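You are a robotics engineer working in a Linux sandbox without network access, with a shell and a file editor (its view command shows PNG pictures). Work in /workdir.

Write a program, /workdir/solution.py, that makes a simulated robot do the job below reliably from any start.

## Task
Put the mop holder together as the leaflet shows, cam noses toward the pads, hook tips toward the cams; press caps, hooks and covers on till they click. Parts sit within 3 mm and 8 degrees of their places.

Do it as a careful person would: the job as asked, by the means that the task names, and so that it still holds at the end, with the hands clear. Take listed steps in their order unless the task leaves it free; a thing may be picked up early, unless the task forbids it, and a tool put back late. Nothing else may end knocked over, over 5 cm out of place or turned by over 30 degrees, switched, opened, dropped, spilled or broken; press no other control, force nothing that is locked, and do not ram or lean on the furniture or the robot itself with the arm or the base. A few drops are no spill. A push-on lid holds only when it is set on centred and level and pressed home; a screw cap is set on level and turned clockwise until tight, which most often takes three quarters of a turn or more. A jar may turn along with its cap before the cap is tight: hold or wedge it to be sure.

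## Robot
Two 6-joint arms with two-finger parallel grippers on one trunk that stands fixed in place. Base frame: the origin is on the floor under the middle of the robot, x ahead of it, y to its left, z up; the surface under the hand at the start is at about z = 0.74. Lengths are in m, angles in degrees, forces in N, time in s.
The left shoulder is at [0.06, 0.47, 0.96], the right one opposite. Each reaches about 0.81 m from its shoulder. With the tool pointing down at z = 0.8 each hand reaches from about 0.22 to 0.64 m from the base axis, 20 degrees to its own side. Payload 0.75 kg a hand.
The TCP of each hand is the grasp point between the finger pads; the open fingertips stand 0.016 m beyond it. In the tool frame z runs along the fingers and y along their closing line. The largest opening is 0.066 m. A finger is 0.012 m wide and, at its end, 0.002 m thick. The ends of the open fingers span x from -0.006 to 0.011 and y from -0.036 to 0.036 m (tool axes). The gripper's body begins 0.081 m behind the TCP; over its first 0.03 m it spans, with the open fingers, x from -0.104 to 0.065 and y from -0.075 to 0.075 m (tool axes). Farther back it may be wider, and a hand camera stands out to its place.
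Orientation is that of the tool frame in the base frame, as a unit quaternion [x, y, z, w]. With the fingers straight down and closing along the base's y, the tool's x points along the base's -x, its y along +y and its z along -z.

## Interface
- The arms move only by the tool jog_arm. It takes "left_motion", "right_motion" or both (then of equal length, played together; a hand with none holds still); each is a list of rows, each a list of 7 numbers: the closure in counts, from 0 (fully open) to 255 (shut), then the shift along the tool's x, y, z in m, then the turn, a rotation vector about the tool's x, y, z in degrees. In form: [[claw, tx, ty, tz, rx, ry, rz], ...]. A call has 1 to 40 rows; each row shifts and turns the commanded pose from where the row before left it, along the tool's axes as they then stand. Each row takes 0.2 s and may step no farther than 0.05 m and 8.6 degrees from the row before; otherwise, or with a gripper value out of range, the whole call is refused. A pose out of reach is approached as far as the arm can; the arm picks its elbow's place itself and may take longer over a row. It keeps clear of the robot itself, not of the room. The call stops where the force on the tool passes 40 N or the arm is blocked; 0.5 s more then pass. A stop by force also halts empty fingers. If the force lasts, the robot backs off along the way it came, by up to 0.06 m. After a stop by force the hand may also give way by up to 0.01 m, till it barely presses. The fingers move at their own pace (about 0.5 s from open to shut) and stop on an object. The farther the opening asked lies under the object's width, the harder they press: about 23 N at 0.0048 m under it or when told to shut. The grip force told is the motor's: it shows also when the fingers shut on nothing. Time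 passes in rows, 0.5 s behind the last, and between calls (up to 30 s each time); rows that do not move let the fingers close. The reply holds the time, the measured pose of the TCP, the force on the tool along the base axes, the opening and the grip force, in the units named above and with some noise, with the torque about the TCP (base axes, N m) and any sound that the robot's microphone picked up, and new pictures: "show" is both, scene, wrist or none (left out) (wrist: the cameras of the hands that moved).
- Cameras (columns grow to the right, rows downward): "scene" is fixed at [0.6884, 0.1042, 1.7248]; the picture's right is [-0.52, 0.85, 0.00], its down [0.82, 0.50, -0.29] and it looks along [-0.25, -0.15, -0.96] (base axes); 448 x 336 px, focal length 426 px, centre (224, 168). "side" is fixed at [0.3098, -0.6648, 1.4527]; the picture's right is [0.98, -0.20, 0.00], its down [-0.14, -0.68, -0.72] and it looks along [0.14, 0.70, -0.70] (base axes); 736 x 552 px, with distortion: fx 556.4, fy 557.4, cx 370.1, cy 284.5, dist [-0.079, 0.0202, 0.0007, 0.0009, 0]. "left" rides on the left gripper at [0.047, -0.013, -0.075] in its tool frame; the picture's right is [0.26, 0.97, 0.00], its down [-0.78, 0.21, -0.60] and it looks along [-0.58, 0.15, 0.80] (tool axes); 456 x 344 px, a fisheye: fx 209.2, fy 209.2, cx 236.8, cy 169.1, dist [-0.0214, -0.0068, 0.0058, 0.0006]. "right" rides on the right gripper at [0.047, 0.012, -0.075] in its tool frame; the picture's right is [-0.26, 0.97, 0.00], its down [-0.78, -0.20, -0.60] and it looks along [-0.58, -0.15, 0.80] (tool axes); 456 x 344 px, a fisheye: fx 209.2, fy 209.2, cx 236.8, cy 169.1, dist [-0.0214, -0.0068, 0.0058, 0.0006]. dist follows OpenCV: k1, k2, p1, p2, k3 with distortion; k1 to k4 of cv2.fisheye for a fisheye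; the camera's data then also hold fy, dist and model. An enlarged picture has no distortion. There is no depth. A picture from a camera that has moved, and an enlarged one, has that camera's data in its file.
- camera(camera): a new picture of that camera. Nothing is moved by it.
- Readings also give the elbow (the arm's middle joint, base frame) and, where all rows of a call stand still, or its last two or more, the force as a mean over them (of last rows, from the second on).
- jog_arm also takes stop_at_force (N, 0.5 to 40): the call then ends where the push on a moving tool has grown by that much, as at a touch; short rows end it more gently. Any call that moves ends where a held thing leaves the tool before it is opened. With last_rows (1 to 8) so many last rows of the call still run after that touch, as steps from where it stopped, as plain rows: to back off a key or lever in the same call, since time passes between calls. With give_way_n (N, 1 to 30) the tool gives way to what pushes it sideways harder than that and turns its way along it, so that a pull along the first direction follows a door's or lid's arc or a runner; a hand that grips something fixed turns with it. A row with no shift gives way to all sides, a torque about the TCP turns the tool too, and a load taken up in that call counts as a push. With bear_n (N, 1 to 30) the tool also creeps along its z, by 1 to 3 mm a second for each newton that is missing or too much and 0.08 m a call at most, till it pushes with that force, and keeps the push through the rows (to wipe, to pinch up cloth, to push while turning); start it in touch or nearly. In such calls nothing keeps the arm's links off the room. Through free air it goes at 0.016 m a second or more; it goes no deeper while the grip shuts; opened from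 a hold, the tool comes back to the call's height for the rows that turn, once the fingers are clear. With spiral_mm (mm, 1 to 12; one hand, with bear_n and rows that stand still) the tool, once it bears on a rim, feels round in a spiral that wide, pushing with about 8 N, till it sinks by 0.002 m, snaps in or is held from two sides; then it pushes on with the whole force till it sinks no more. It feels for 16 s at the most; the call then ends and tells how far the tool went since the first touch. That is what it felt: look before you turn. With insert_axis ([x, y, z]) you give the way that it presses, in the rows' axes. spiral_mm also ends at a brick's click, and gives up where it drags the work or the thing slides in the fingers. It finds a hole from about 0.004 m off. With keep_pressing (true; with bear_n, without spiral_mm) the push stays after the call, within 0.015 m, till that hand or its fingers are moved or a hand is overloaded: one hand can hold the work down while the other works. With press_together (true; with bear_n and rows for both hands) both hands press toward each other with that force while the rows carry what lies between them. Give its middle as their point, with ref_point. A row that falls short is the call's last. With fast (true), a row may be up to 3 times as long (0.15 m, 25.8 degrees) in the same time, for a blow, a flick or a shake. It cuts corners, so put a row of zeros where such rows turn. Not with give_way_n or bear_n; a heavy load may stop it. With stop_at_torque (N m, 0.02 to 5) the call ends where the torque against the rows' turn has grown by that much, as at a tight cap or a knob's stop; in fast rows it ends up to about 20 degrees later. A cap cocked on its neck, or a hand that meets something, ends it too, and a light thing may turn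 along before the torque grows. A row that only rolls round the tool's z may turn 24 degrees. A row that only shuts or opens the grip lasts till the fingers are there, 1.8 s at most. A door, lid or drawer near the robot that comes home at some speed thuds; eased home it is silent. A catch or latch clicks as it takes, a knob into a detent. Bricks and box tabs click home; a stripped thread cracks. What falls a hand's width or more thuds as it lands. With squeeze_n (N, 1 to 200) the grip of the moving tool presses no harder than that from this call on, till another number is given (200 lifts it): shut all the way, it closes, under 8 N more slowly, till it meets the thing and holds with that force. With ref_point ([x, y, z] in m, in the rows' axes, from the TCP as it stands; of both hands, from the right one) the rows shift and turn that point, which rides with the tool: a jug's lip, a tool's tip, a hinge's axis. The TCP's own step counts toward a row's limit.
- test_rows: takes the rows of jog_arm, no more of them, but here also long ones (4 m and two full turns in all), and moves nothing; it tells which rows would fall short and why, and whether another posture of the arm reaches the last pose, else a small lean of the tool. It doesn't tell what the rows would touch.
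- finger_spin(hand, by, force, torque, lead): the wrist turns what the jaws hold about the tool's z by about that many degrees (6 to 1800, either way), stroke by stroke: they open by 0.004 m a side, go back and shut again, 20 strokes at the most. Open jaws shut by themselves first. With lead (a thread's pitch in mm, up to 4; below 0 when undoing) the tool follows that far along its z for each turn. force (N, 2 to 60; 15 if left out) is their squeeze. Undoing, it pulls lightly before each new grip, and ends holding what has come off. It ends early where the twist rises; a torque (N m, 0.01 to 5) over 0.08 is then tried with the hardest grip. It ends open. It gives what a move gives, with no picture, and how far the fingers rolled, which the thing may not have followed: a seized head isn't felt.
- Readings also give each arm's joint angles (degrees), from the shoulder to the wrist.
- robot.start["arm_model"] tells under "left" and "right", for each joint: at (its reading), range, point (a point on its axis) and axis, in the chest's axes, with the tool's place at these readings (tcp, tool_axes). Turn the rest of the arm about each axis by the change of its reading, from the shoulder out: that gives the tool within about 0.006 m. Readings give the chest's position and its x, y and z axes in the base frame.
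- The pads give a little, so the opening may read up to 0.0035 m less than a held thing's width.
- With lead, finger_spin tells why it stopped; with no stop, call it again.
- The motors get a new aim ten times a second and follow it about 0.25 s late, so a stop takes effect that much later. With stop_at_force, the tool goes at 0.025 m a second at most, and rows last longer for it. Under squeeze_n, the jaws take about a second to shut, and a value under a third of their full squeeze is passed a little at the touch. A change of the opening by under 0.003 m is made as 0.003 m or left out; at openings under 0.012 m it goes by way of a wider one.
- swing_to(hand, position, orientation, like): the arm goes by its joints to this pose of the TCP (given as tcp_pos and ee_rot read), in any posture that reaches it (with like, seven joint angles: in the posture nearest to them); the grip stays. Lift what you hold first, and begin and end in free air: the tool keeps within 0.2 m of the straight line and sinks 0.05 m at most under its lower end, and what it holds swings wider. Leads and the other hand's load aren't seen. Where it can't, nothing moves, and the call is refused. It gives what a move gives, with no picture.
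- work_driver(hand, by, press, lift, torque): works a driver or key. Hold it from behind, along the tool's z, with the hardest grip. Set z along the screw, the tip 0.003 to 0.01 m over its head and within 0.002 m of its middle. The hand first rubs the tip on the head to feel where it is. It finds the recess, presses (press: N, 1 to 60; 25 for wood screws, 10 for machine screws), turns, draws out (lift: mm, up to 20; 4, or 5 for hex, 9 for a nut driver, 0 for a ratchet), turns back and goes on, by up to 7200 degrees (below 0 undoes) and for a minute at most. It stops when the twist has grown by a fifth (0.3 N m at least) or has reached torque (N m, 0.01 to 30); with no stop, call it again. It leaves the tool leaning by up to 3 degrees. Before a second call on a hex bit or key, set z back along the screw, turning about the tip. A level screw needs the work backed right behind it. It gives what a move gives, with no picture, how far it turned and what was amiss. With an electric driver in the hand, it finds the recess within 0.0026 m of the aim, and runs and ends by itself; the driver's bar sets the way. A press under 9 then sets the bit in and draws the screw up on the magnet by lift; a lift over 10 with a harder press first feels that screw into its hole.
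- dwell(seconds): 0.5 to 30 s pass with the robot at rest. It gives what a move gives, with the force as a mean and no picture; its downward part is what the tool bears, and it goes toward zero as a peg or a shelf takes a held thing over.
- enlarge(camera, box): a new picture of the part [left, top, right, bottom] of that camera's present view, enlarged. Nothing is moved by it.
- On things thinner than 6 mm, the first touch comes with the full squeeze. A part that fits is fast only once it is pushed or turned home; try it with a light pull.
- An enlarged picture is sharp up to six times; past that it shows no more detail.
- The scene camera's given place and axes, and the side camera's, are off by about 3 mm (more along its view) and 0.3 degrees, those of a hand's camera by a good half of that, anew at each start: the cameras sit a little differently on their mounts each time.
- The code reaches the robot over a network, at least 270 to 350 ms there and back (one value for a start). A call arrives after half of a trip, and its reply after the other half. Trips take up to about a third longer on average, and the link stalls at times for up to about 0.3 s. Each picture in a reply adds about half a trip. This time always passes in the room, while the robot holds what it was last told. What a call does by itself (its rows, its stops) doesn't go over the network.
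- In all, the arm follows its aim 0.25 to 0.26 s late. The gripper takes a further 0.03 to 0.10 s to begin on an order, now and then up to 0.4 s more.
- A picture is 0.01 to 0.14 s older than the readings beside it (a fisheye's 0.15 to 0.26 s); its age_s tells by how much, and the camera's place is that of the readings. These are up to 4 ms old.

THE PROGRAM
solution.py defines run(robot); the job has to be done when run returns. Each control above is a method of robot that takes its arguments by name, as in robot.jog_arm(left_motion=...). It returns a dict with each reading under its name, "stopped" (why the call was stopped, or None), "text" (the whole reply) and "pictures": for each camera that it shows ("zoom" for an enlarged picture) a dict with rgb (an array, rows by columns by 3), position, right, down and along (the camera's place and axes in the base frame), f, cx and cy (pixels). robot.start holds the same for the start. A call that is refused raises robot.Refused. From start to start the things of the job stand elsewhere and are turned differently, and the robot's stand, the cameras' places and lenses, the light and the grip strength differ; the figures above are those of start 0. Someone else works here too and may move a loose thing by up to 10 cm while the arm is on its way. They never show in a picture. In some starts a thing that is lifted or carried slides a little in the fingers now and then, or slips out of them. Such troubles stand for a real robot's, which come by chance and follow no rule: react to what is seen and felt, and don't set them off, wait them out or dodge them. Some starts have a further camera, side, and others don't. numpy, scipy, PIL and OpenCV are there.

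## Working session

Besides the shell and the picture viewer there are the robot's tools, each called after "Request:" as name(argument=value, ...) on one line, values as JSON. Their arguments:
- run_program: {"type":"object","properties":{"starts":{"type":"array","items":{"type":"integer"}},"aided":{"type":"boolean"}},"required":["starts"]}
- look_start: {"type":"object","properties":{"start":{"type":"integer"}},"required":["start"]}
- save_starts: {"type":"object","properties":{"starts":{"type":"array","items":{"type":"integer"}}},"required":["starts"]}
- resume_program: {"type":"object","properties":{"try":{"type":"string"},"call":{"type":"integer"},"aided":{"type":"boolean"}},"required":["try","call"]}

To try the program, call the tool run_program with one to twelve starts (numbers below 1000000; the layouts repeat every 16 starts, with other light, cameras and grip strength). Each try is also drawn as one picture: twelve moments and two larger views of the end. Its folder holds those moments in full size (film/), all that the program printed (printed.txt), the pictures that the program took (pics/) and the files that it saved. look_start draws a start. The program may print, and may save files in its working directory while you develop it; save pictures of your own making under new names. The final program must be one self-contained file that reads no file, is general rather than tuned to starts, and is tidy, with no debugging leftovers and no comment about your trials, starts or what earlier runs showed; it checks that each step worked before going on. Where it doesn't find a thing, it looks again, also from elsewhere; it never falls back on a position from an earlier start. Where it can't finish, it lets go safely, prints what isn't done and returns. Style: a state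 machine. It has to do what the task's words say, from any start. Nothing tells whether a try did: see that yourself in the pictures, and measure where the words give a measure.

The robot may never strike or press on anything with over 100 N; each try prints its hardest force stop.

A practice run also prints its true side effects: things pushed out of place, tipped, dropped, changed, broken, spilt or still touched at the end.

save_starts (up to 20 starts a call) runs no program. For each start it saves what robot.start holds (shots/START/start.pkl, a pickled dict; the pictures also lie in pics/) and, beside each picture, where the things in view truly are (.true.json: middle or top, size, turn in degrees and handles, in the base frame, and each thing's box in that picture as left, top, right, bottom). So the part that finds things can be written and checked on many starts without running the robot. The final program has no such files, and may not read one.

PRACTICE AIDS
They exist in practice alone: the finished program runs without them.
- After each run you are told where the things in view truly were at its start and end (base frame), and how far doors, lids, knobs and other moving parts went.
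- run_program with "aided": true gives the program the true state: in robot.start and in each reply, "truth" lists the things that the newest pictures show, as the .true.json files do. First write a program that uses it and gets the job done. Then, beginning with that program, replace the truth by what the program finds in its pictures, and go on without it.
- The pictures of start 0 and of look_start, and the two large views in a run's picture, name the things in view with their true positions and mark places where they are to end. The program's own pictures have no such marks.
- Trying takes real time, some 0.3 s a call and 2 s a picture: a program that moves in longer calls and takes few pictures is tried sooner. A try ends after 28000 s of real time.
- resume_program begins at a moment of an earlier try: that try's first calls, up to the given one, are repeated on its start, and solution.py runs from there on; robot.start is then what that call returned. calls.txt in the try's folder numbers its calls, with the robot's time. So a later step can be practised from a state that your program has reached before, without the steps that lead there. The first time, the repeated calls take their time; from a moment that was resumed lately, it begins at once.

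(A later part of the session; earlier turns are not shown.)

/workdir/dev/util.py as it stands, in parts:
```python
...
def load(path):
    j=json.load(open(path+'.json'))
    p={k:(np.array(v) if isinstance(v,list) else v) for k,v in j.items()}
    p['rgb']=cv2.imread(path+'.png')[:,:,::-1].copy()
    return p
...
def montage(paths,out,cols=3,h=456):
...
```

View /workdir/pics/m.png

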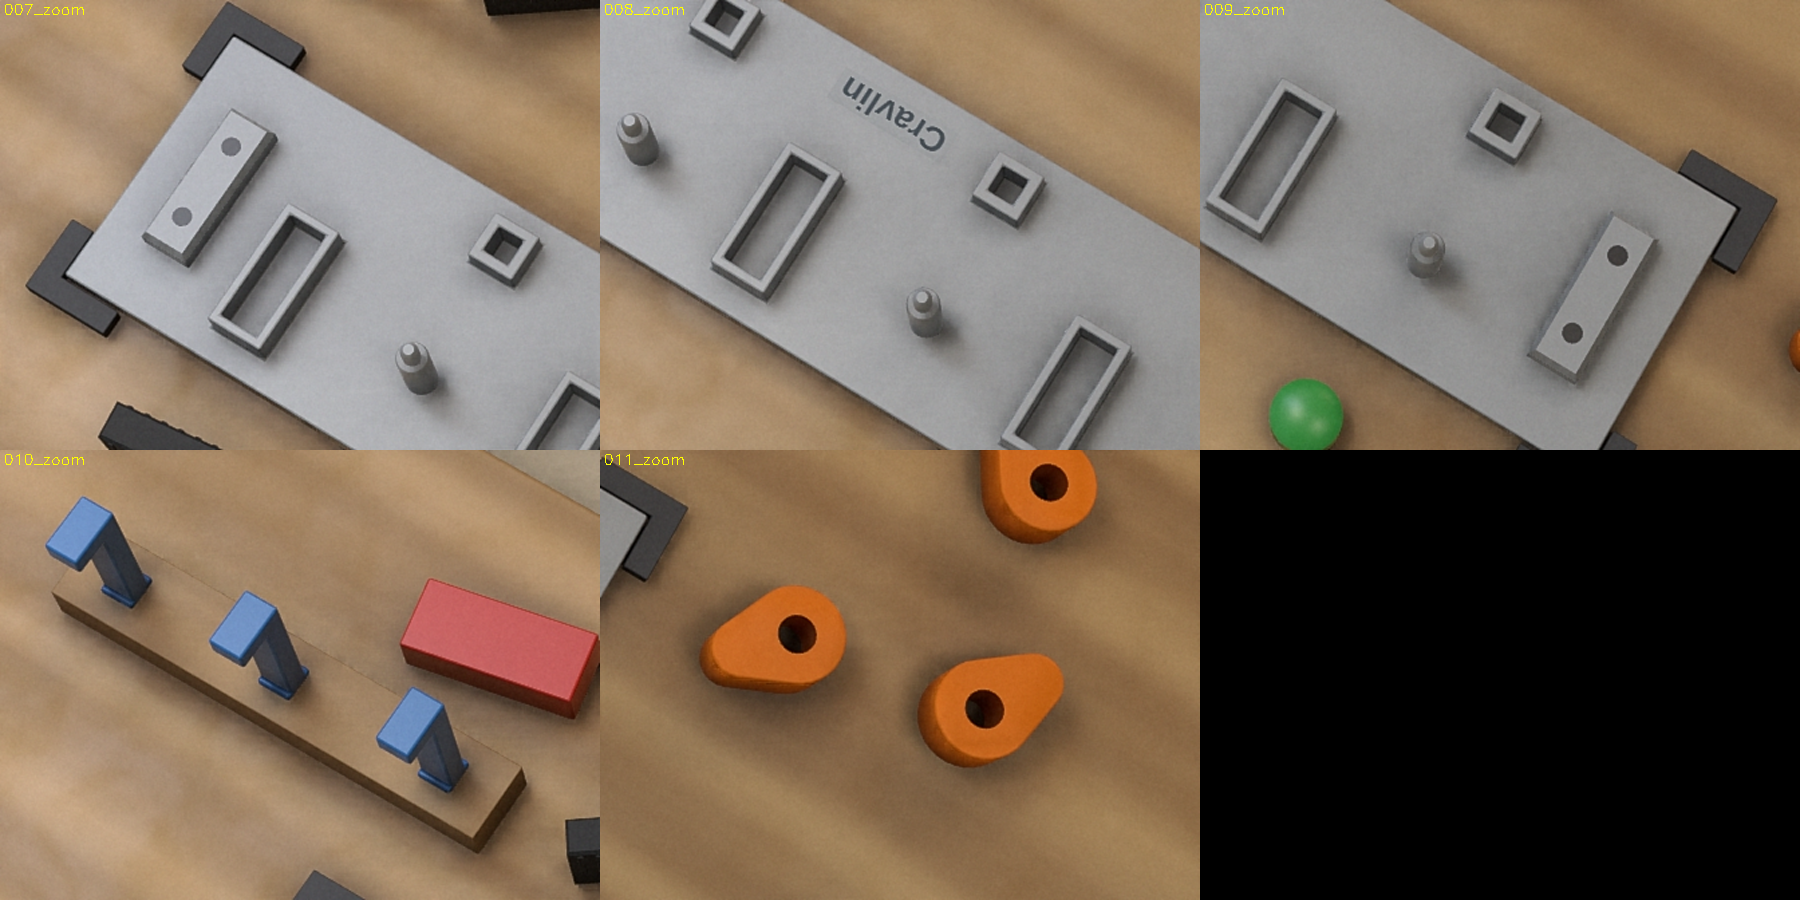

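```bash
cd /workdir/dev; cat > k0.py <<'E'
import numpy as np, pickle, time
from scipy.spatial.transform import Rotation
SIGN={'right':1.0,'left':-1.0}
def rot(axis,deg):
    return Rotation.from_euler(axis,deg,degrees=True).as_matrix()
def pose(R=None,p=(0,0,0)):
    T=np.eye(4)
    if R is not None: T[:3,:3]=R
    T[:3,3]=p
    return T
inv=np.linalg.inv
def fk(side,q):
    s=SIGN[side]
    return pose(rot('z',s*q[0])@rot('y',q[1]),(0.06,-0.47*s,0.96))@pose(rot('y',q[2]),(0.0595,0,0.3))@pose(rot('z',s*q[3])@rot('y',q[4])@rot('z',s*q[5]),(0,0,0.3))@pose(None,(0,0,0.1997))
def ik(side,T):
    s=SIGN[side]
    w=T[:3,3]-0.1997*T[:3,2]-np.array((0.06,-0.47*s,0.96))
    a=np.hypot(0.0595,0.3);off=np.degrees(np.arctan2(0.0595,0.3));d=np.linalg.norm(w)
    c=(d*d-a*a-0.09)/(0.6*a)
    if c>1: return None
    e=np.arccos(c);q1=np.degrees(np.arctan2(w[1],w[0]))
    q2=np.degrees(np.arctan2(np.hypot(w[0],w[1]),w[2])-np.arctan2(0.3*np.sin(e),a+0.3*np.cos(e)))-off;q3=np.degrees(e)+off
    W=(rot('z',q1)@rot('y',q2+q3)).T@T[:3,:3]
    x=Rotation.from_matrix(W).as_euler('ZYZ',degrees=True)
    return np.array([s*q1,q2,q3,s*x[0],x[1],s*x[2]])
def tool(p,yaw,tilt):
    return pose(rot('z',yaw)@rot('y',180-tilt),p)
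LOG=[]
def strip(r):
    o={k:v for k,v in r.items() if k not in('pictures',)}
    o['pictures']={c:{a:b for a,b in p.items()} for c,p in r.get('pictures',{}).items()}
    return o
class Arm:
    def __init__(s,robot,side):
        s.robot=robot;s.side=side;s.r=robot.start;s.T=s.read();s.claw=0
    def read(s): return pose(Rotation.from_quat(s.r[s.side+'_ee_rot']).as_matrix(),s.r[s.side+'_tcp_pos'])
    def play(s,Ts,tag='',**kw):
        rows=[]
        for T in Ts:
            D=inv(s.T)@T;s.T=T
            rows.append([s.claw]+[float(x) for x in D[:3,3]]+[float(x) for x in Rotation.from_matrix(D[:3,:3]).as_rotvec(degrees=True)])
        for i in range(0,len(rows),40): s.r=s.robot.jog_arm(**{s.side+'_motion':rows[i:i+40]},**kw)
        if s.r['stopped']: print('STOP',s.r['stopped'])
        LOG.append(dict(tag=tag,side=s.side,Ts=Ts,r=strip(s.r)))
    def go(s,T,hold=0,**kw):
        a=ik(s.side,s.T);b=ik(s.side,T)
        if b is None or b[1]>68 or abs(b[5])>172 or b[4]>124: print('skip',b);return False
        n=1
        while True:
            Ts=[fk(s.side,a+(b-a)*i/n) for i in range(n+1)]
            D=[inv(x)@y for x,y in zip(Ts,Ts[1:])]
            if max(np.linalg.norm(d[:3,3]) for d in D)<0.035 and max(Rotation.from_matrix(d[:3,:3]).magnitude() for d in D)<0.145:break
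            n+=1
        for T in Ts[1:-1]: T[2,3]=max(T[2,3],0.82)
        s.play(Ts[1:]+[Ts[-1]]*hold,**kw);return True
    def pic(s,tag='pic'):
        r=s.robot.camera(camera=s.side);LOG.append(dict(tag=tag,side=s.side,Ts=[s.T],r=strip(r),last=strip(s.r)))
    def zoom(s,box,cam=None,tag='zoom'):
        r=s.robot.enlarge(camera=cam or s.side,box=[int(b) for b in box]);LOG.append(dict(tag=tag,side=s.side,Ts=[s.T],r=strip(r),last=strip(s.r)))
def proj(p,X):
    d=np.array(X)-p['position']
    return np.array([p['cx']+p['f']*(d@p['right'])/(d@p['along']),p['cy']+p['f']*(d@p['down'])/(d@p['along'])])
E
cat k0.py > ../solution.py; cat >> ../solution.py <<'E'
def run(robot):
    try: main(robot)
    finally: pickle.dump(LOG,open('log.pkl','wb'))
def main(robot):
    L=Arm(robot,'left');R=Arm(robot,'right');rng=np.random.default_rng(0)
    side=robot.start['pictures']['side']
    for A,B,s in ((R,L,1),(L,R,-1)):
        B.go(tool([0.3,0.5*s,1.05],0,0))
        y0=-0.17 if s>0 else 0.12
        for p,yaw,tilt in [([0.5,y0,0.9],0,0),([0.48,y0,0.83],0,0),([0.52,y0,0.84],0,20),([0.53,y0+0.06*s,0.84],0,35),([0.5,y0,0.84],-60,0),([0.4,y0-0.1*s,0.86],30,0),([0.53,y0+0.08*s,0.84],60,30),([0.48,y0,0.84],90,0),([0.48,y0,0.84],180,0),([0.53,y0+0.06*s,0.85],180,-30),([0.53,y0+0.1*s,0.85],200,-35)]:
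            if A.go(tool(p,yaw*s,tilt),hold=1,tag='big'): A.pic()
            if (yaw,tilt) in((0,20),(180,-30)):
                A.zoom([137,50,337,250])
                T0=A.T.copy()
                for i in range(30):
                    T=A.T.copy();T[:3,3]+=rng.normal(0,0.002,3)-0.15*(T[:3,3]-T0[:3,3])
                    A.play([T]*(1 if i<15 else 3),tag='small')
                    if i>=24: A.pic()
        A.go(tool([0.45,y0-0.05*s,0.9],0,0))
        if s<0:
            for yaw,claw in((0,0),(-90,0),(-90,255),(0,255)):
                A.claw=claw
                A.go(tool([0.42,0.1,0.9],yaw+12,0),hold=2)
                u=proj(side,[0.42,0.1,1.0]);A.zoom([u[0]-160,max(0,u[1]-120),u[0]+160,max(0,u[1]-120)+240],cam='side',tag='hand')
                u=proj(side,[0.42,0.1,0.93]);A.zoom([u[0]-70,u[1]-52,u[0]+70,u[1]+52],cam='side',tag='hand')
            A.zoom([137,50,337,250]);A.pic()
            for c in (0,50,100,150,200,230,200,150,100,50,0):
                A.claw=c;A.play([A.T]);print(c,A.r['left_finger_gap'],A.r['left_finger_force'],A.r['clock'])
E
```

```text
(no output)
```

Request:
run_program(starts=[1], aided=true)

```text
start 1: the program ran to its end; ended at 287 s after 221 calls; force stops 0; side effects: none; picture: runs/005_start1/film.png
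truly, at the start (base frame, m): grip cam middle [0.529, 0.347, 0.761], turned -100.0 degrees; grip pad middle [0.574, -0.393, 0.763], turned -84.0 degrees; grip cam middle [0.423, 0.29, 0.761], turned -90.0 degrees; grip pad middle [0.565, -0.302, 0.763], turned 143.0 degrees; grip cam middle [0.635, 0.294, 0.761], turned 94.0 degrees; grip pad middle [0.639, -0.276, 0.763], turned 179.0 degrees; cam cap middle [0.401, 0.19, 0.756], turned 46.0 degrees; cam cap middle [0.585, 0.276, 0.756], turned 12.0 degrees; cam cap middle [0.326, 0.076, 0.756], turned 40.0 degrees; tool hook middle [0.42, -0.235, 0.782], turned -90.0 degrees; tool hook middle [0.42, -0.295, 0.782], turned -90.0 degrees; tool hook middle [0.42, -0.355, 0.782], turned -90.0 degrees; screw cover middle [0.327, 0.181, 0.756], turned 7.0 degrees; screw cover middle [0.303, -0.194, 0.754], turned -23.0 degrees; mop holder work board middle [0.485, -0.055, 0.751], turned -90.0 degrees; holder rail middle [0.515, -0.055, 0.769], turned -90.0 degrees
truly, at the end (base frame, m): grip cam middle [0.529, 0.347, 0.761], turned -100.0 degrees; grip pad middle [0.574, -0.393, 0.763], turned -84.0 degrees; grip cam middle [0.423, 0.29, 0.761], turned -90.0 degrees; grip pad middle [0.565, -0.302, 0.763], turned 143.0 degrees; grip cam middle [0.635, 0.294, 0.761], turned 94.0 degrees; grip pad middle [0.639, -0.276, 0.763], turned 179.0 degrees; cam cap middle [0.401, 0.19, 0.756], turned 46.0 degrees; cam cap middle [0.585, 0.276, 0.756], turned 12.0 degrees; cam cap middle [0.326, 0.076, 0.756], turned 40.0 degrees; tool hook middle [0.42, -0.235, 0.782], turned -90.0 degrees; tool hook middle [0.42, -0.295, 0.782], turned -90.0 degrees; tool hook middle [0.42, -0.355, 0.782], turned -90.0 degrees; screw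 cover middle [0.327, 0.181, 0.756], turned 7.0 degrees; screw cover middle [0.303, -0.194, 0.754], turned -23.0 degrees; mop holder work board middle [0.485, -0.055, 0.751], turned -90.0 degrees; holder rail middle [0.515, -0.055, 0.769], turned -90.0 degrees
0 0.0659 0.0 274.6
50 0.0529 0.0 275.8
100 0.04 0.1 277.1
150 0.027 0.1 278.4
200 0.014 0.0 279.8
230 0.0059 0.1 281.0
200 0.014 0.0 282.3
150 0.027 0.0 283.6
100 0.04 0.1 284.9
50 0.0529 0.1 286.2
0 0.0659 0.2 287.3
```

```bash
cd /workdir/dev; python3 -c "
from util import *
import pickle
L=pickle.load(open('../runs/005_start1/log.pkl','rb'))
montage([l['r']['pictures']['zoom']['rgb'] for l in L if l['tag']=='hand'][:6],'../pics/m.png',cols=2,h=552)
"
```

```text
(no output)
```

View /workdir/pics/m.png

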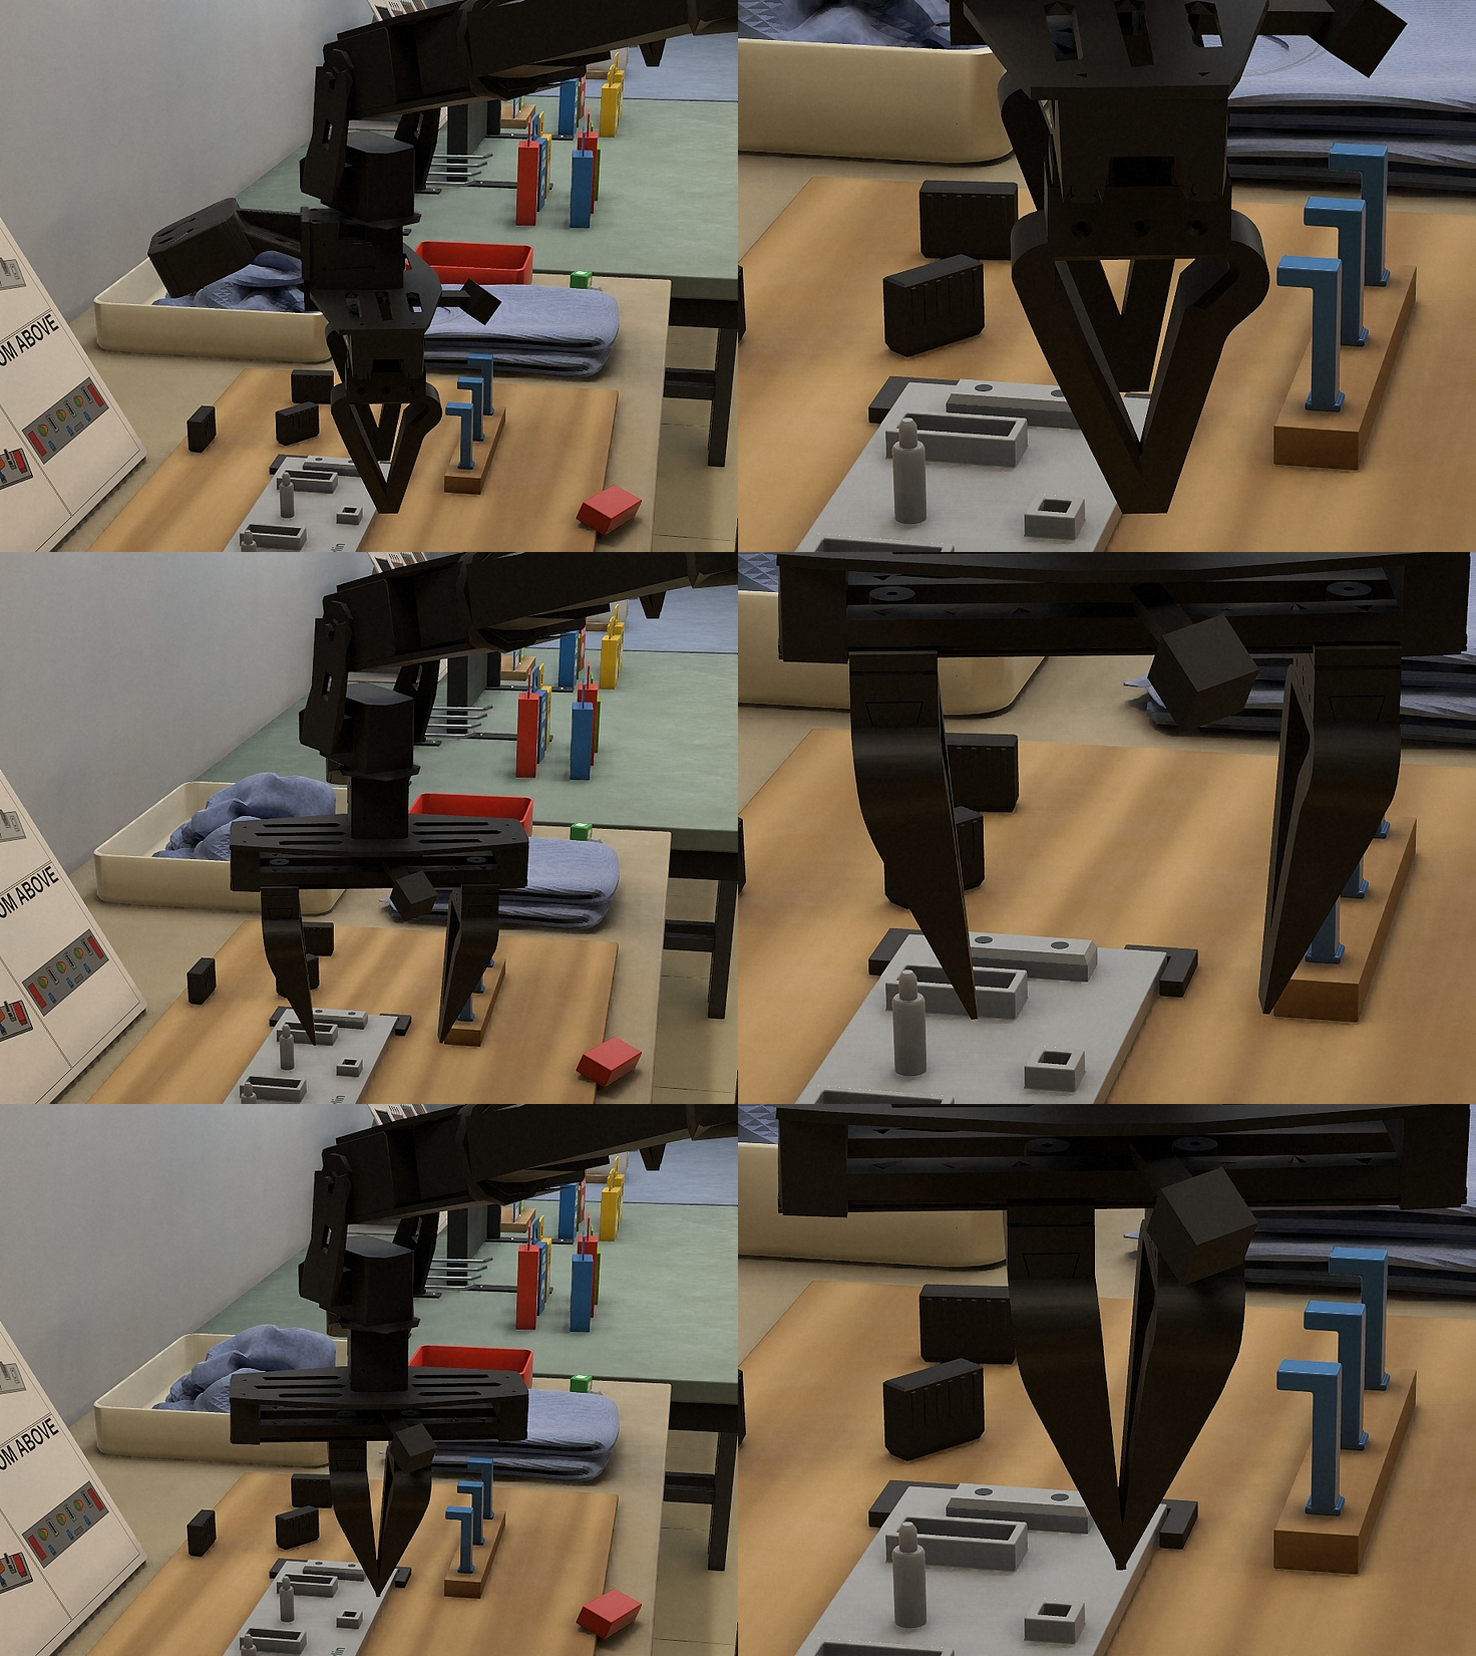

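```bash
cd /workdir/dev; cat > s10_geometry.py <<'E'
import itertools
from dataclasses import dataclass, field

import cv2
import numpy as np
from scipy.spatial import ConvexHull
from scipy.spatial.transform import Rotation

MM = 0.001
DEG = np.pi / 180
UP = np.array([0.0, 0.0, 1.0])


# ---------------------------------------------------------------------------
# Poses: 4 x 4 matrices. A twist is a shift followed by a rotation vector.
# ---------------------------------------------------------------------------

def rot(axis, degrees):
    """Rotation matrix about x, y or z; a stack of them for an array of angles."""
    angle = np.asarray(degrees, float) * DEG
    i = "xyz".index(axis)
    j, k = (i + 1) % 3, (i + 2) % 3
    R = np.zeros(angle.shape + (3, 3))
    R[..., i, i] = 1
    R[..., j, j] = R[..., k, k] = np.cos(angle)
    R[..., k, j] = np.sin(angle)
    R[..., j, k] = -np.sin(angle)
    return R


def pose(R=np.eye(3), p=(0, 0, 0)):
    p = np.asarray(p, float)
    T = np.zeros(np.broadcast_shapes(R.shape[:-2], p.shape[:-1]) + (4, 4))
    T[..., :3, :3], T[..., :3, 3], T[..., 3, 3] = R, p, 1
    return T


def inv(T):
    return np.linalg.inv(T)


def apply(T, points):
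    return np.asarray(points) @ T[:3, :3].T + T[:3, 3]


def shifted(T, shift):
    return pose(p=shift) @ T


def unit(v):
    return v / np.maximum(np.linalg.norm(v, axis=-1, keepdims=True), 1e-12)


def from_twist(twist):
    return pose(Rotation.from_rotvec(twist[3:]).as_matrix(), twist[:3])


def to_twist(T):
    return np.concatenate([T[..., :3, 3], Rotation.from_matrix(T[..., :3, :3]).as_rotvec()], -1)


def angle_between(a, b):
    return np.arccos(np.clip(np.sum(unit(a) * unit(b), -1), -1, 1)) / DEG


def spread(mm, degrees):
    """Covariance of a twist, from the standard deviations of its shift and its turn."""
    return np.diag(np.r_[np.ones(3) * mm * MM, np.ones(3) * degrees * DEG] ** 2)


def adjoint(T):
    """Carries a twist from the frame T into the frame in which T is given."""
    A = np.zeros((6, 6))
    A[:3, :3] = A[3:, 3:] = T[:3, :3]
    A[:3, 3:] = np.cross(T[:3, 3], T[:3, :3].T).T
    return A


# ---------------------------------------------------------------------------
# Shapes: unions of convex solids, for ray casting, edge fitting and clearances
# ---------------------------------------------------------------------------

def rectangle(width, depth, z, x=0.0, y=0.0):
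    corners = ((1, 1), (-1, 1), (-1, -1), (1, -1))
    return np.array([(x + i * width / 2, y + j * depth / 2, z) for i, j in corners]) * MM


def circle(diameter, z, x=0.0, y=0.0, angles=np.arange(0, 360, 15)):
    r = diameter / 2
    return np.array([(x + r * np.cos(a), y + r * np.sin(a), z) for a in angles * DEG]) * MM


class Solid:
    """A convex solid lofted through rising rings of points, less an optional convex hole."""

    def __init__(self, colour, *rings, hole=None):
        self.colour, self.hole = np.array(colour, float), hole
        low, high = np.array(rings[:-1]), np.array(rings[1:])
        self.rings = rings = np.array(rings)
        self.points = rings.reshape(-1, 3)
        self.centre = self.points.mean(0)
        self.radius = np.linalg.norm(self.points - self.centre, axis=1).max()
        walls = unit(np.cross(np.roll(low, -1, 1) - low, high - low))
        lid = np.tile(UP, (1, rings.shape[1], 1))
        self.normals = np.vstack([walls.reshape(-1, 3), -UP, UP])
        self.offsets = np.r_[np.sum(walls * low, -1).ravel(), -rings[0, 0, 2], rings[-1, 0, 2]]
        around = (rings, np.roll(rings, -1, 1), np.vstack([-lid, walls]), np.vstack([walls, lid]))
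        upward = (low, high, np.roll(walls, 1, 1), walls)
        # Each edge: its two ends and the normals of its two faces.
        self.edges = np.vstack([np.stack(e, 2).reshape(-1, 4, 3) for e in (around, upward)])
        if hole:
            self.edges = np.vstack([self.edges, hole.edges])

    def span(self, origin, rays):
        """Where rays enter and leave the solid, and through which faces."""
        slope = rays @ self.normals.T
        slope[np.abs(slope) < 1e-12] = 1e-12
        reach = (self.offsets - self.normals @ origin) / slope
        enter, leave = np.where(slope < 0, reach, -np.inf), np.where(slope > 0, reach, np.inf)
        return enter.max(1), leave.min(1), enter.argmax(1), leave.argmin(1)

    def hit(self, origin, rays):
        """Distance to the surface along each ray, the normal there, and whether it is in the hole."""
        near, far, face, _ = self.span(origin, rays)
        normal, sunk = self.normals[face], np.zeros(len(rays), bool)
        if self.hole:
            hole_near, hole_far, _, hole_face = self.hole.span(origin, rays)
            sunk = (hole_near < near + 1e-7) & (near < hole_far)
            near = np.where(sunk, hole_far, near)
            normal[sunk] = -self.hole.normals[hole_face[sunk]]
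        return np.where((near < far - 1e-7) & (near > 0), near, np.inf), normal, sunk


def block(colour, width, depth, bottom, top, x=0.0, y=0.0, hole=None):
    rings = rectangle(width, depth, bottom, x, y), rectangle(width, depth, top, x, y)
    return Solid(colour, *rings, hole=hole)


def rod(colour, profile, x=0.0, y=0.0):
    return Solid(colour, *[circle(diameter, z, x, y) for diameter, z in profile])


class Shape:
    def __init__(self, *solids):
        self.solids = solids
        self.points = np.vstack([s.points for s in solids])
        self.edges = np.vstack([s.edges for s in solids])
        self.centre = (self.points.min(0) + self.points.max(0)) / 2
        self.radius = np.linalg.norm(self.points - self.centre, axis=1).max()


def cast(bodies, origin, rays):
    """Casts unit rays at (shape, pose) pairs: distance, shaded colour and number of the body hit."""
    depth = np.full(len(rays), np.inf)
    colour = np.full((len(rays), 3), np.nan)
    owner = np.full(len(rays), -1)
    for number, (shape, T) in enumerate(bodies):
        start, local = apply(inv(T), origin), rays @ T[:3, :3]
        for solid in shape.solids:
            offset = solid.centre - start
            close = np.flatnonzero(offset @ offset - (local @ offset) ** 2 < solid.radius ** 2)
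            if not len(close):
                continue
            distance, normal, sunk = solid.hit(start, local[close])
            first = distance < depth[close]
            light = (0.62 + 0.38 * np.clip(normal @ T[2, :3], -0.3, 1)) * np.where(sunk, 0.72, 1)
            hits = close[first]
            depth[hits], owner[hits] = distance[first], number
            colour[hits] = light[first, None] * solid.colour
    return depth, colour, owner
E
cat > s30_view.py <<'E'


# ---------------------------------------------------------------------------
# Pictures, and fitting a shape's edges to them
# ---------------------------------------------------------------------------

class View:
    """A picture with its lens. T is the camera's pose: x right, y down, z along its view."""

    def __init__(self, picture):
        self.rgb = np.asarray(picture["rgb"], np.float32)
        axes = np.column_stack([picture[k] for k in ("right", "down", "along")])
        self.T = pose(Rotation.from_matrix(axes).as_matrix(), picture["position"])
        self.focal = np.array([picture["f"], picture.get("fy") or picture["f"]], float)
        self.middle = np.array([picture["cx"], picture["cy"]], float) - 0.5
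        self.size = np.array(self.rgb.shape[1::-1])
        self.fisheye = picture.get("model") == "fisheye"
        self.dist = picture.get("dist")
        self.smooth = cv2.GaussianBlur(self.rgb, (0, 0), 0.7)

    def _radius(self, angle):
        """Distance from the picture's middle, in focal lengths, of a ray at this angle."""
        if self.fisheye:
            return angle * (1 + sum(k * angle ** (2 * i + 2) for i, k in enumerate(self.dist)))
        r = np.tan(np.minimum(angle, 1.4))
        if self.dist is None:
            return r
        square = np.minimum(r * r, 1)
        return r * (1 + self.dist[0] * square + self.dist[1] * square ** 2)

    def pixels(self, local):
        """Pixels of points given in the camera's frame."""
        off = np.maximum(np.hypot(local[..., 0], local[..., 1]), 1e-12)
        scale = self._radius(np.arctan2(off, local[..., 2])) / off
        return self.middle + self.focal * local[..., :2] * scale[..., None]

    def project(self, points):
        return self.pixels(apply(inv(self.T), points))

    def rays(self, pixels):
        flat = (np.asarray(pixels, float) - self.middle) / self.focal
        angles = np.linspace(0, 1.4, 2000)
        angle = np.interp(np.linalg.norm(flat, axis=-1), self._radius(angles), angles)[..., None]
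        return np.concatenate([unit(flat) * np.sin(angle), np.cos(angle)], -1) @ self.T[:3, :3].T

    def on_level(self, pixels, z):
        rays, origin = self.rays(pixels), self.T[:3, 3]
        return origin + rays * ((z - origin[2]) / np.minimum(rays[..., 2:], -1e-6))

    def shows(self, pixels, border=3):
        inside = np.all((pixels >= border) & (pixels <= self.size - 1 - border), -1)
        if self.fisheye:
            inside &= np.linalg.norm((pixels - self.middle) / self.focal, axis=-1) < 1.02
        return inside

    def scale_at(self, point):
        """Pixels per metre at a point."""
        return self.focal[0] / np.linalg.norm(point - self.T[:3, 3])


def sample(image, pixels):
    grid = np.ascontiguousarray(pixels, np.float32)
    return cv2.remap(image, grid, None, cv2.INTER_LINEAR, borderMode=cv2.BORDER_REPLICATE)


def tint(rgb):
    """Colour as (brightness, redness, blueness), scaled so that shading counts for little."""
    total = rgb.sum(-1) + 45
    red, green, blue = np.moveaxis(rgb, -1, 0)
    return np.stack([0.16 * np.log(total), (red - green) / total, (blue - green) / total], -1)


@dataclass
class EdgePoints:
    local: np.ndarray     # in the shape's frame
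    pixels: np.ndarray
    normals: np.ndarray   # across the edge, in the picture
    before: np.ndarray    # expected tints on its two sides
    after: np.ndarray


def visible_edges(view, shape, T, others, spacing=4.0):
    """Points on those edges of a shape that the view should show."""
    eye = apply(inv(T), view.T[:3, 3])
    a, b, left, right = np.moveaxis(shape.edges, 1, 0)
    outline = np.sum((eye - a) * left, 1) * np.sum((eye - a) * right, 1) < 0
    keep = outline | (np.sum(left * right, 1) < 0.8)
    a, b = a[keep], b[keep]
    length = np.linalg.norm(view.project(apply(T, a)) - view.project(apply(T, b)), axis=1)
    total = np.r_[0, np.cumsum(np.clip(length, 1e-3, 1500))]
    along = np.interp(np.arange(spacing / 2, total[-1], spacing), total, np.arange(len(total)))
    edge = along.astype(int)
    local = a[edge] + (b - a)[edge] * (along % 1)[:, None]
    pixels = view.project(apply(T, local))
    shown = view.shows(pixels, 5)
    local, pixels, edge = local[shown], pixels[shown], edge[shown]
    tangents = unit(view.project(apply(T, local + 1e-4 * unit(b - a)[edge])) - pixels)
    normals = tangents[:, ::-1] * (1, -1)
    sight = apply(T, local) - view.T[:3, 3]
    rays = np.vstack([unit(sight)] + [view.rays(pixels + s * normals) for s in (-1.5, 1.5)])
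    depth, colour, _ = cast([(shape, T)] + others, view.T[:3, 3], rays)
    _, before, after = np.split(tint(colour), 3)
    in_front = depth.reshape(3, -1) - np.linalg.norm(sight, axis=1)
    keep = (in_front[0] > -1.0 * MM) & (in_front.min(0) > -8 * MM)
    keep &= np.nan_to_num(np.linalg.norm(after - before, axis=1)) > 0.02
    return EdgePoints(local[keep], pixels[keep], normals[keep], before[keep], after[keep])


def contrast(view, edges, pixels):
    """How well the picture shows each edge point's expected step at pixels[point, trial]: 0 to 1."""
    across = 2.0 * edges.normals[:, None]
    before, after = (tint(sample(view.smooth, pixels + s * across)) for s in (-1, 1))
    expected = (edges.after - edges.before)[:, None]
    step = np.sum((after - before) * expected, -1) / np.sum(expected ** 2, -1)
    hue_error = sum(np.sum((seen - meant[:, None])[..., 1:] ** 2, -1)
                    for seen, meant in ((before, edges.before), (after, edges.after)))
    allowed = 0.12 ** 2 + 0.3 * np.sum(edges.before[:, 1:] ** 2 + edges.after[:, 1:] ** 2, 1)
    return np.clip(step / 0.7, 0, 1) / (1 + (hue_error / allowed[:, None]) ** 2)


def edge_candidates(view, edges, reach):
    """The strongest steps across each edge point: their offsets in pixels and their quality."""
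    offsets = np.arange(-reach - 1, reach + 1.1, 0.5)
    line = edges.pixels[:, None] + offsets[:, None] * edges.normals[:, None]
    tangent = (edges.normals[:, ::-1] * (1, -1))[:, None]
    profile = sum(sample(view.smooth, line + s * tangent) for s in (-1.3, 0, 1.3)) / 3
    slope = np.linalg.norm(profile[:, 2:] - profile[:, :-2], axis=-1)
    left, middle, right = slope[:, :-2], slope[:, 1:-1], slope[:, 2:]
    peak = (middle >= left) & (middle > right)
    exact = offsets[2:-2] + 0.25 * (right - left) / np.maximum(2 * middle - left - right, 1e-6)
    quality = peak * contrast(view, edges, line[:, 2:-2]) * middle / (middle + 3)
    best = np.argsort(-quality, 1)[:, :3]
    return np.take_along_axis(exact * peak, best, 1), np.take_along_axis(quality, best, 1)


def pixel_jacobian(view, T, local):
    """Pixel motion of points per unit of each twist component of their shape: [point, 2, 6]."""
    base = view.project(apply(T, local))
    moved = [view.project(apply(T @ from_twist(step), local)) for step in np.eye(6) * 1e-6]
    return (np.stack(moved, -1) - base[..., None]) / 1e-6


def search_pose(view, edges, T, covariance, trials):
    """The twist, within the covariance, that lays the edges best on the picture's."""
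    pick = slice(None, None, 1 + len(edges.local) // 220)
    edges = EdgePoints(*(values[pick] for values in vars(edges).values()))
    root = np.linalg.cholesky(covariance)
    motion = pixel_jacobian(view, T, edges.local) @ root
    random = np.random.default_rng(0)
    seeds = np.zeros((1, 6))
    for width, count in ((1.2, trials), (0.35, trials // 3), (0.15, trials // 4), (0.06, 200)):
        tried = seeds[np.arange(count) % len(seeds)] + width * random.normal(size=(count, 6))
        tried = np.vstack([seeds, tried])
        pixels = edges.pixels[:, None] + np.swapaxes(motion @ tried.T, 1, 2)
        score = contrast(view, edges, pixels).mean(0) - 0.002 * np.sum(tried ** 2, 1)
        seeds = tried[np.argsort(-score)[:8]]
    return root @ seeds[0]


@dataclass
class Fit:
    T: np.ndarray
    information: np.ndarray   # of a twist in the shape's frame, from the picture alone
    pull: np.ndarray          # information times the twist that the picture alone would still add
    support: float            # share of the expected edge points that were found
    count: int


def fit_shape(view, shape, guess, covariance, others, attached=(), trials=900):
    """Fits the pose of a shape to the picture, starting from a guess with this covariance.

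    others are bodies that stay put; attached ones (posed as at the guess) move with the shape.
    """
    def edges_at(T):
        along = [(body, T @ inv(guess) @ at) for body, at in attached]
        return visible_edges(view, shape, T, list(others) + along)

    nothing = Fit(guess, np.zeros((6, 6)), np.zeros(6), 0.0, 0)
    T, prior = guess, np.linalg.inv(covariance)
    edges = edges_at(T)
    if len(edges.local) < 12:
        return nothing
    T = T @ from_twist(search_pose(view, edges, T, covariance, trials))
    for widths in ((4.0, 3.0, 2.0), (2.0, 1.4, 1.0), (1.0, 0.8, 0.8)):
        edges = edges_at(T)
        if len(edges.local) < 12:
            return nothing
        offsets, quality = edge_candidates(view, edges, 2 * widths[0] + 1)
        J = np.einsum("pi,pij->pj", edges.normals, pixel_jacobian(view, T, edges.local))
        so_far, step = to_twist(inv(guess) @ T), np.zeros(6)
        rows = np.arange(len(J))
        for width in np.repeat(widths, 2):
            weights = quality * np.exp(-0.5 * ((offsets - (J @ step)[:, None]) / width) ** 2)
            best = weights.argmax(1)
            weight, offset = weights[rows, best], offsets[rows, best]
            information = J.T @ (weight[:, None] * J)
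            step = np.linalg.solve(information + prior, J.T @ (weight * offset) - prior @ so_far)
        T = T @ from_twist(step)
    found = weight > 0.12
    pull = J.T @ (weight * (offset - J @ step))
    return Fit(T, information, pull, found.mean(), int(found.sum()))
E
cat > dims.py <<'E'
exec(open('s10_geometry.py').read());exec(open('s30_view.py').read())
from util import load,save,montage
GREY,WOOD,BLACK,TABLE=(150,153,157),(175,138,95),(42,42,42),(160,150,130)
ORANGE,GREEN,RED,BLUE=(215,105,25),(45,135,50),(195,55,50),(65,120,185)
def rail_shape(d):
    S=[block(GREY,380,90,0,d['t'])]
    for x in (-100,0,100):
        S.append(rod(GREY,[(d['pd'],d['t']),(d['pd'],d['ph']),(d['pd2'],d['ph2'])],x+d['px'],d['py']))
        S.append(rod(GREY,[(d['td'],d['ph2']),(d['td'],d['th']),(d['td2'],d['th2'])],x+d['px'],d['py']))
        S.append(block(GREY,d['kw'],d['kl'],d['t'],d['kh'],x+d['kx'],d['ky'],hole=block(GREY,d['kiw'],d['kil'],d['t']+.01,d['kh'],x+d['kx'],d['ky'])))
        S.append(block(GREY,d['sw'],d['sl'],d['t'],d['sh'],x+d['sx'],d['sy'],hole=block(GREY,d['siw'],d['sil'],d['t']+.01,d['sh'],x+d['sx'],d['sy'])))
    for s in(-1,1):
        x=s*d['bx']
        S.append(Solid(GREY,rectangle(d['bw'],d['bl'],d['t'],x),rectangle(d['bw'],d['bl'],d['bh'],x),rectangle(d['bw2'],d['bl2'],d['bh2'],x)))
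        for t in(-1,1):
            S.append(rod((70,70,70),[(d['dd'],d['bh2']-1),(d['dd'],d['bh2']+0.05)],x,t*d['dy']))
            S.append(block(BLACK,d['cl'],d['cw'],0,d['ch'],s*(190+d['cg']+d['cw']-d['cl']/2),t*(45+d['cg']+d['cw']/2)))
            S.append(block(BLACK,d['cw'],d['cl'],0,d['ch'],s*(190+d['cg']+d['cw']/2),t*(45+d['cg']+d['cw']-d['cl']/2)))
    return Shape(*S)
D=dict(t=6,pd=10,ph=29,pd2=7,ph2=31,px=-20,py=14,td=5.5,th=39,td2=3.5,th2=41,kw=19,kl=43,kh=14,kx=33,ky=13,kiw=13,kil=37,sw=15,sl=15,sh=14,sx=-20,sy=-29,siw=8.6,sil=8.6,bx=167,bw=18,bl=52,bh=13,bw2=14,bl2=48,bh2=16,dd=6,dy=14,cl=26,cw=8,ch=7,cg=0.5)
BOARD=Shape(block(WOOD,840,350,-9,0,0,-30));TAB=Shape(block(TABLE,3000,600,-30,-9,0,50))
def overlay(view,bodies,others=(),k=2):
    im=cv2.resize(view.rgb.astype(np.uint8),None,fx=k,fy=k,interpolation=cv2.INTER_CUBIC)
    for i,(s,T) in enumerate(bodies):
        e=visible_edges(view,s,T,list(others)+[b for j,b in enumerate(bodies) if j!=i],2.5)
        for p in e.pixels: cv2.circle(im,tuple(((p*k+(k-1)/2)*16).round().astype(int)),10,(255,0,255) if i==0 else (0,255,255),-1,cv2.LINE_AA,4)
    return im
def bundle(make,D,obs,free,iters=8,sig=1.0,prior=None):
    """obs: list of [view,T,others]; refines dims and each pose"""
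    D=dict(D);D0=dict(D)
    for it in range(iters):
        sh=make(D);w0=max(0.8,3-0.5*it);n=len(free)
        var=[]
        for k in free:
            E=dict(D);E[k]+=0.001;var.append(make(E).edges)
        H=np.zeros((n+6*len(obs),)*2);g=np.zeros(len(H));res=[]
        for i,(v,T,oth) in enumerate(obs):
            e=visible_edges(v,sh,T,[(s,T@a) for s,a in oth],3)
            a,b=sh.edges[:,0],sh.edges[:,1]
            t=np.clip(np.einsum('pej,ej->pe',e.local[:,None]-a,b-a)/np.maximum(np.sum((b-a)**2,1),1e-14),0,1)
            dist=np.linalg.norm(a+t[...,None]*(b-a)-e.local[:,None],axis=2);ei=dist.argmin(1);t=t[np.arange(len(ei)),ei][:,None]
            J=np.zeros((len(ei),n+6))
            for j,E in enumerate(var): J[:,j]=np.sum((v.project(apply(T,E[ei,0]*(1-t)+E[ei,1]*t))-e.pixels)*e.normals,1)/0.001
            J[:,n:]=np.einsum('pi,pij->pj',e.normals,pixel_jacobian(v,T,e.local))
            ws=w0*max(1,v.scale_at(apply(T,e.local.mean(0)))/2500) if it<iters-2 else w0
            o,q=edge_candidates(v,e,int(2*ws+2));w=q*np.exp(-.5*(o/ws)**2);bi=w.argmax(1);r=np.arange(len(o));w=w[r,bi];o=o[r,bi]
            ix=np.r_[0:n,n+6*i:n+6*i+6];H[np.ix_(ix,ix)]+=J.T@(w[:,None]*J);g[ix]+=J.T@(w*o)
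            P=np.linalg.inv(spread(5,1) if prior is None else prior);H[n+6*i:n+6*i+6,n+6*i:n+6*i+6]+=P
            res.append((round((w>0.12).mean(),2),round(np.sqrt((w*o*o).sum()/w.sum()),2)))
        H[:n,:n]+=np.eye(n)/sig**2;g[:n]-=np.array([D[k]-D0[k] for k in free])/sig**2
        x=np.linalg.solve(H,g)
        for j,k in enumerate(free): D[k]+=x[j]
        for i,o in enumerate(obs): o[1]=o[1]@from_twist(x[n+6*i:n+6*i+6])
    sd=np.sqrt(np.diag(np.linalg.inv(H)))
    print(' '.join('%s=%.2f(%.2f)'%(k,D[k],s) for k,s in zip(free,sd)));print([(float(a),float(b)) for a,b in res])
    return D
E
cat > d1.py <<'E'
from dims import *
import pickle,time
T0=pose(rot('z',-90),(0.515,-0.055,0.749));sh=rail_shape(D);obs=[]
oth=[(BOARD,np.eye(4)),(TAB,np.eye(4))]
pics=[load('../runs/002_start0/pics/%03d_zoom'%i) for i in (2,3,4,7,8,9)]
L=pickle.load(open('../runs/005_start1/log.pkl','rb'))
n=len(pics)
pics+=[l['r']['pictures']['zoom'] for l in L if l['tag']=='zoom']+[load('../runs/004_start0/pics/%03d_zoom'%i) for i in (10,13)]
for i,p in enumerate(pics):
    v=View(p);A=adjoint(inv(T0)@v.T);t=time.time()
    f=fit_shape(v,sh,T0,A@(spread(3,0.3) if i<n else spread(5,3))@A.T,[],[(BOARD,T0),(TAB,T0)],trials=3000)
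    print(f.support,f.count,time.time()-t,(to_twist(inv(v.T)@T0@inv(f.T)@v.T)*([1000]*3+[57.3]*3)).round(1))
    if f.support>0.35: obs.append([v,f.T,oth])
D2=bundle(rail_shape,D,obs,list(D),iters=12)
pickle.dump(D2,open('rail.pkl','wb'))
sh=rail_shape(D2)
montage([overlay(v,[(sh,T)],[(BOARD,T),(TAB,T)]) for v,T,_ in [obs[0],obs[2],obs[6],obs[7]]],'../pics/m.png',cols=2,h=720)
E
python3 d1.py
```

```text
0.4200278164116829 604 0.226318359375 [-1.7 -6.1 -5.3 -0.4  0.2 -0.1]
0.4095536413469068 523 0.20129680633544922 [  7.1   1.5 -10.9   0.1  -0.3   0.2]
0.4174917491749175 506 0.1763744354248047 [  7.4   9.9 -10.5   0.5  -0.3   0.1]
0.5965848452508005 559 0.1516273021697998 [-0.2 -1.6 -5.6  0.2  0.1 -0.2]
0.636241610738255 474 0.1435840129852295 [ 4.1 -0.2 -6.1  0.2 -0.1 -0.2]
0.6467780429594272 542 0.1646709442138672 [ 1.2  2.1 -2.4  0.4  0.  -0.1]
0.6217851739788199 411 0.14095783233642578 [-3.5 -5.9  0.6 -1.1 -1.4  0.9]
0.5236220472440944 399 0.15210413932800293 [  1.1 -14.7   3.2  -3.8   0.9   1.9]
0.6594488188976378 335 0.12362194061279297 [-1.9 -4.  -3.3 -0.9  0.1 -3.3]
0.48291571753986334 424 0.17283987998962402 [-1.3  1.9  1.5 -0.4  3.2 -1.4]
0.3941717791411043 257 0.16267156600952148 [-5.2 -0.8  3.   0.6  0.9 -2.4]
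0.5284872298624754 269 0.13289737701416016 [ -5.  -10.7  -4.6  -4.2   1.6   2.2]
0.7046979865771812 525 0.15296244621276855 [ -0.8 -11.7  -4.1  -4.5  -0.1   1.8]
t=7.38(0.06) pd=9.88(0.04) ph=32.20(0.38) pd2=7.00(1.00) ph2=32.13(0.11) px=-19.97(0.04) py=16.16(0.02) td=5.59(0.06) th=38.40(0.22) td2=3.15(0.10) th2=40.68(0.12) kw=18.52(0.04) kl=42.93(0.04) kh=17.18(0.06) kx=33.05(0.03) ky=14.12(0.02) kiw=13.21(0.03) kil=37.29(0.04) sw=15.58(0.07) sl=15.88(0.05) sh=15.32(0.07) sx=-19.87(0.04) sy=-30.08(0.02) siw=9.02(0.06) sil=9.13(0.05) bx=167.09(0.02) bw=15.79(0.06) bl=48.19(0.08) bh=13.55(0.25) bw2=13.13(0.05) bl2=45.28(0.08) bh2=16.80(0.07) dd=5.95(0.05) dy=13.05(0.03) cl=24.91(0.04) cw=9.33(0.06) ch=5.58(0.06) cg=-0.21(0.06)
[(0.88, 0.26), (0.88, 0.28), (0.9, 0.3), (0.92, 0.4), (0.84, 0.44), (0.81, 0.3), (0.87, 0.26), (0.62, 0.36), (0.79, 0.18), (0.63, 0.46), (0.55, 0.28), (0.74, 0.36), (0.87, 0.3)]
```

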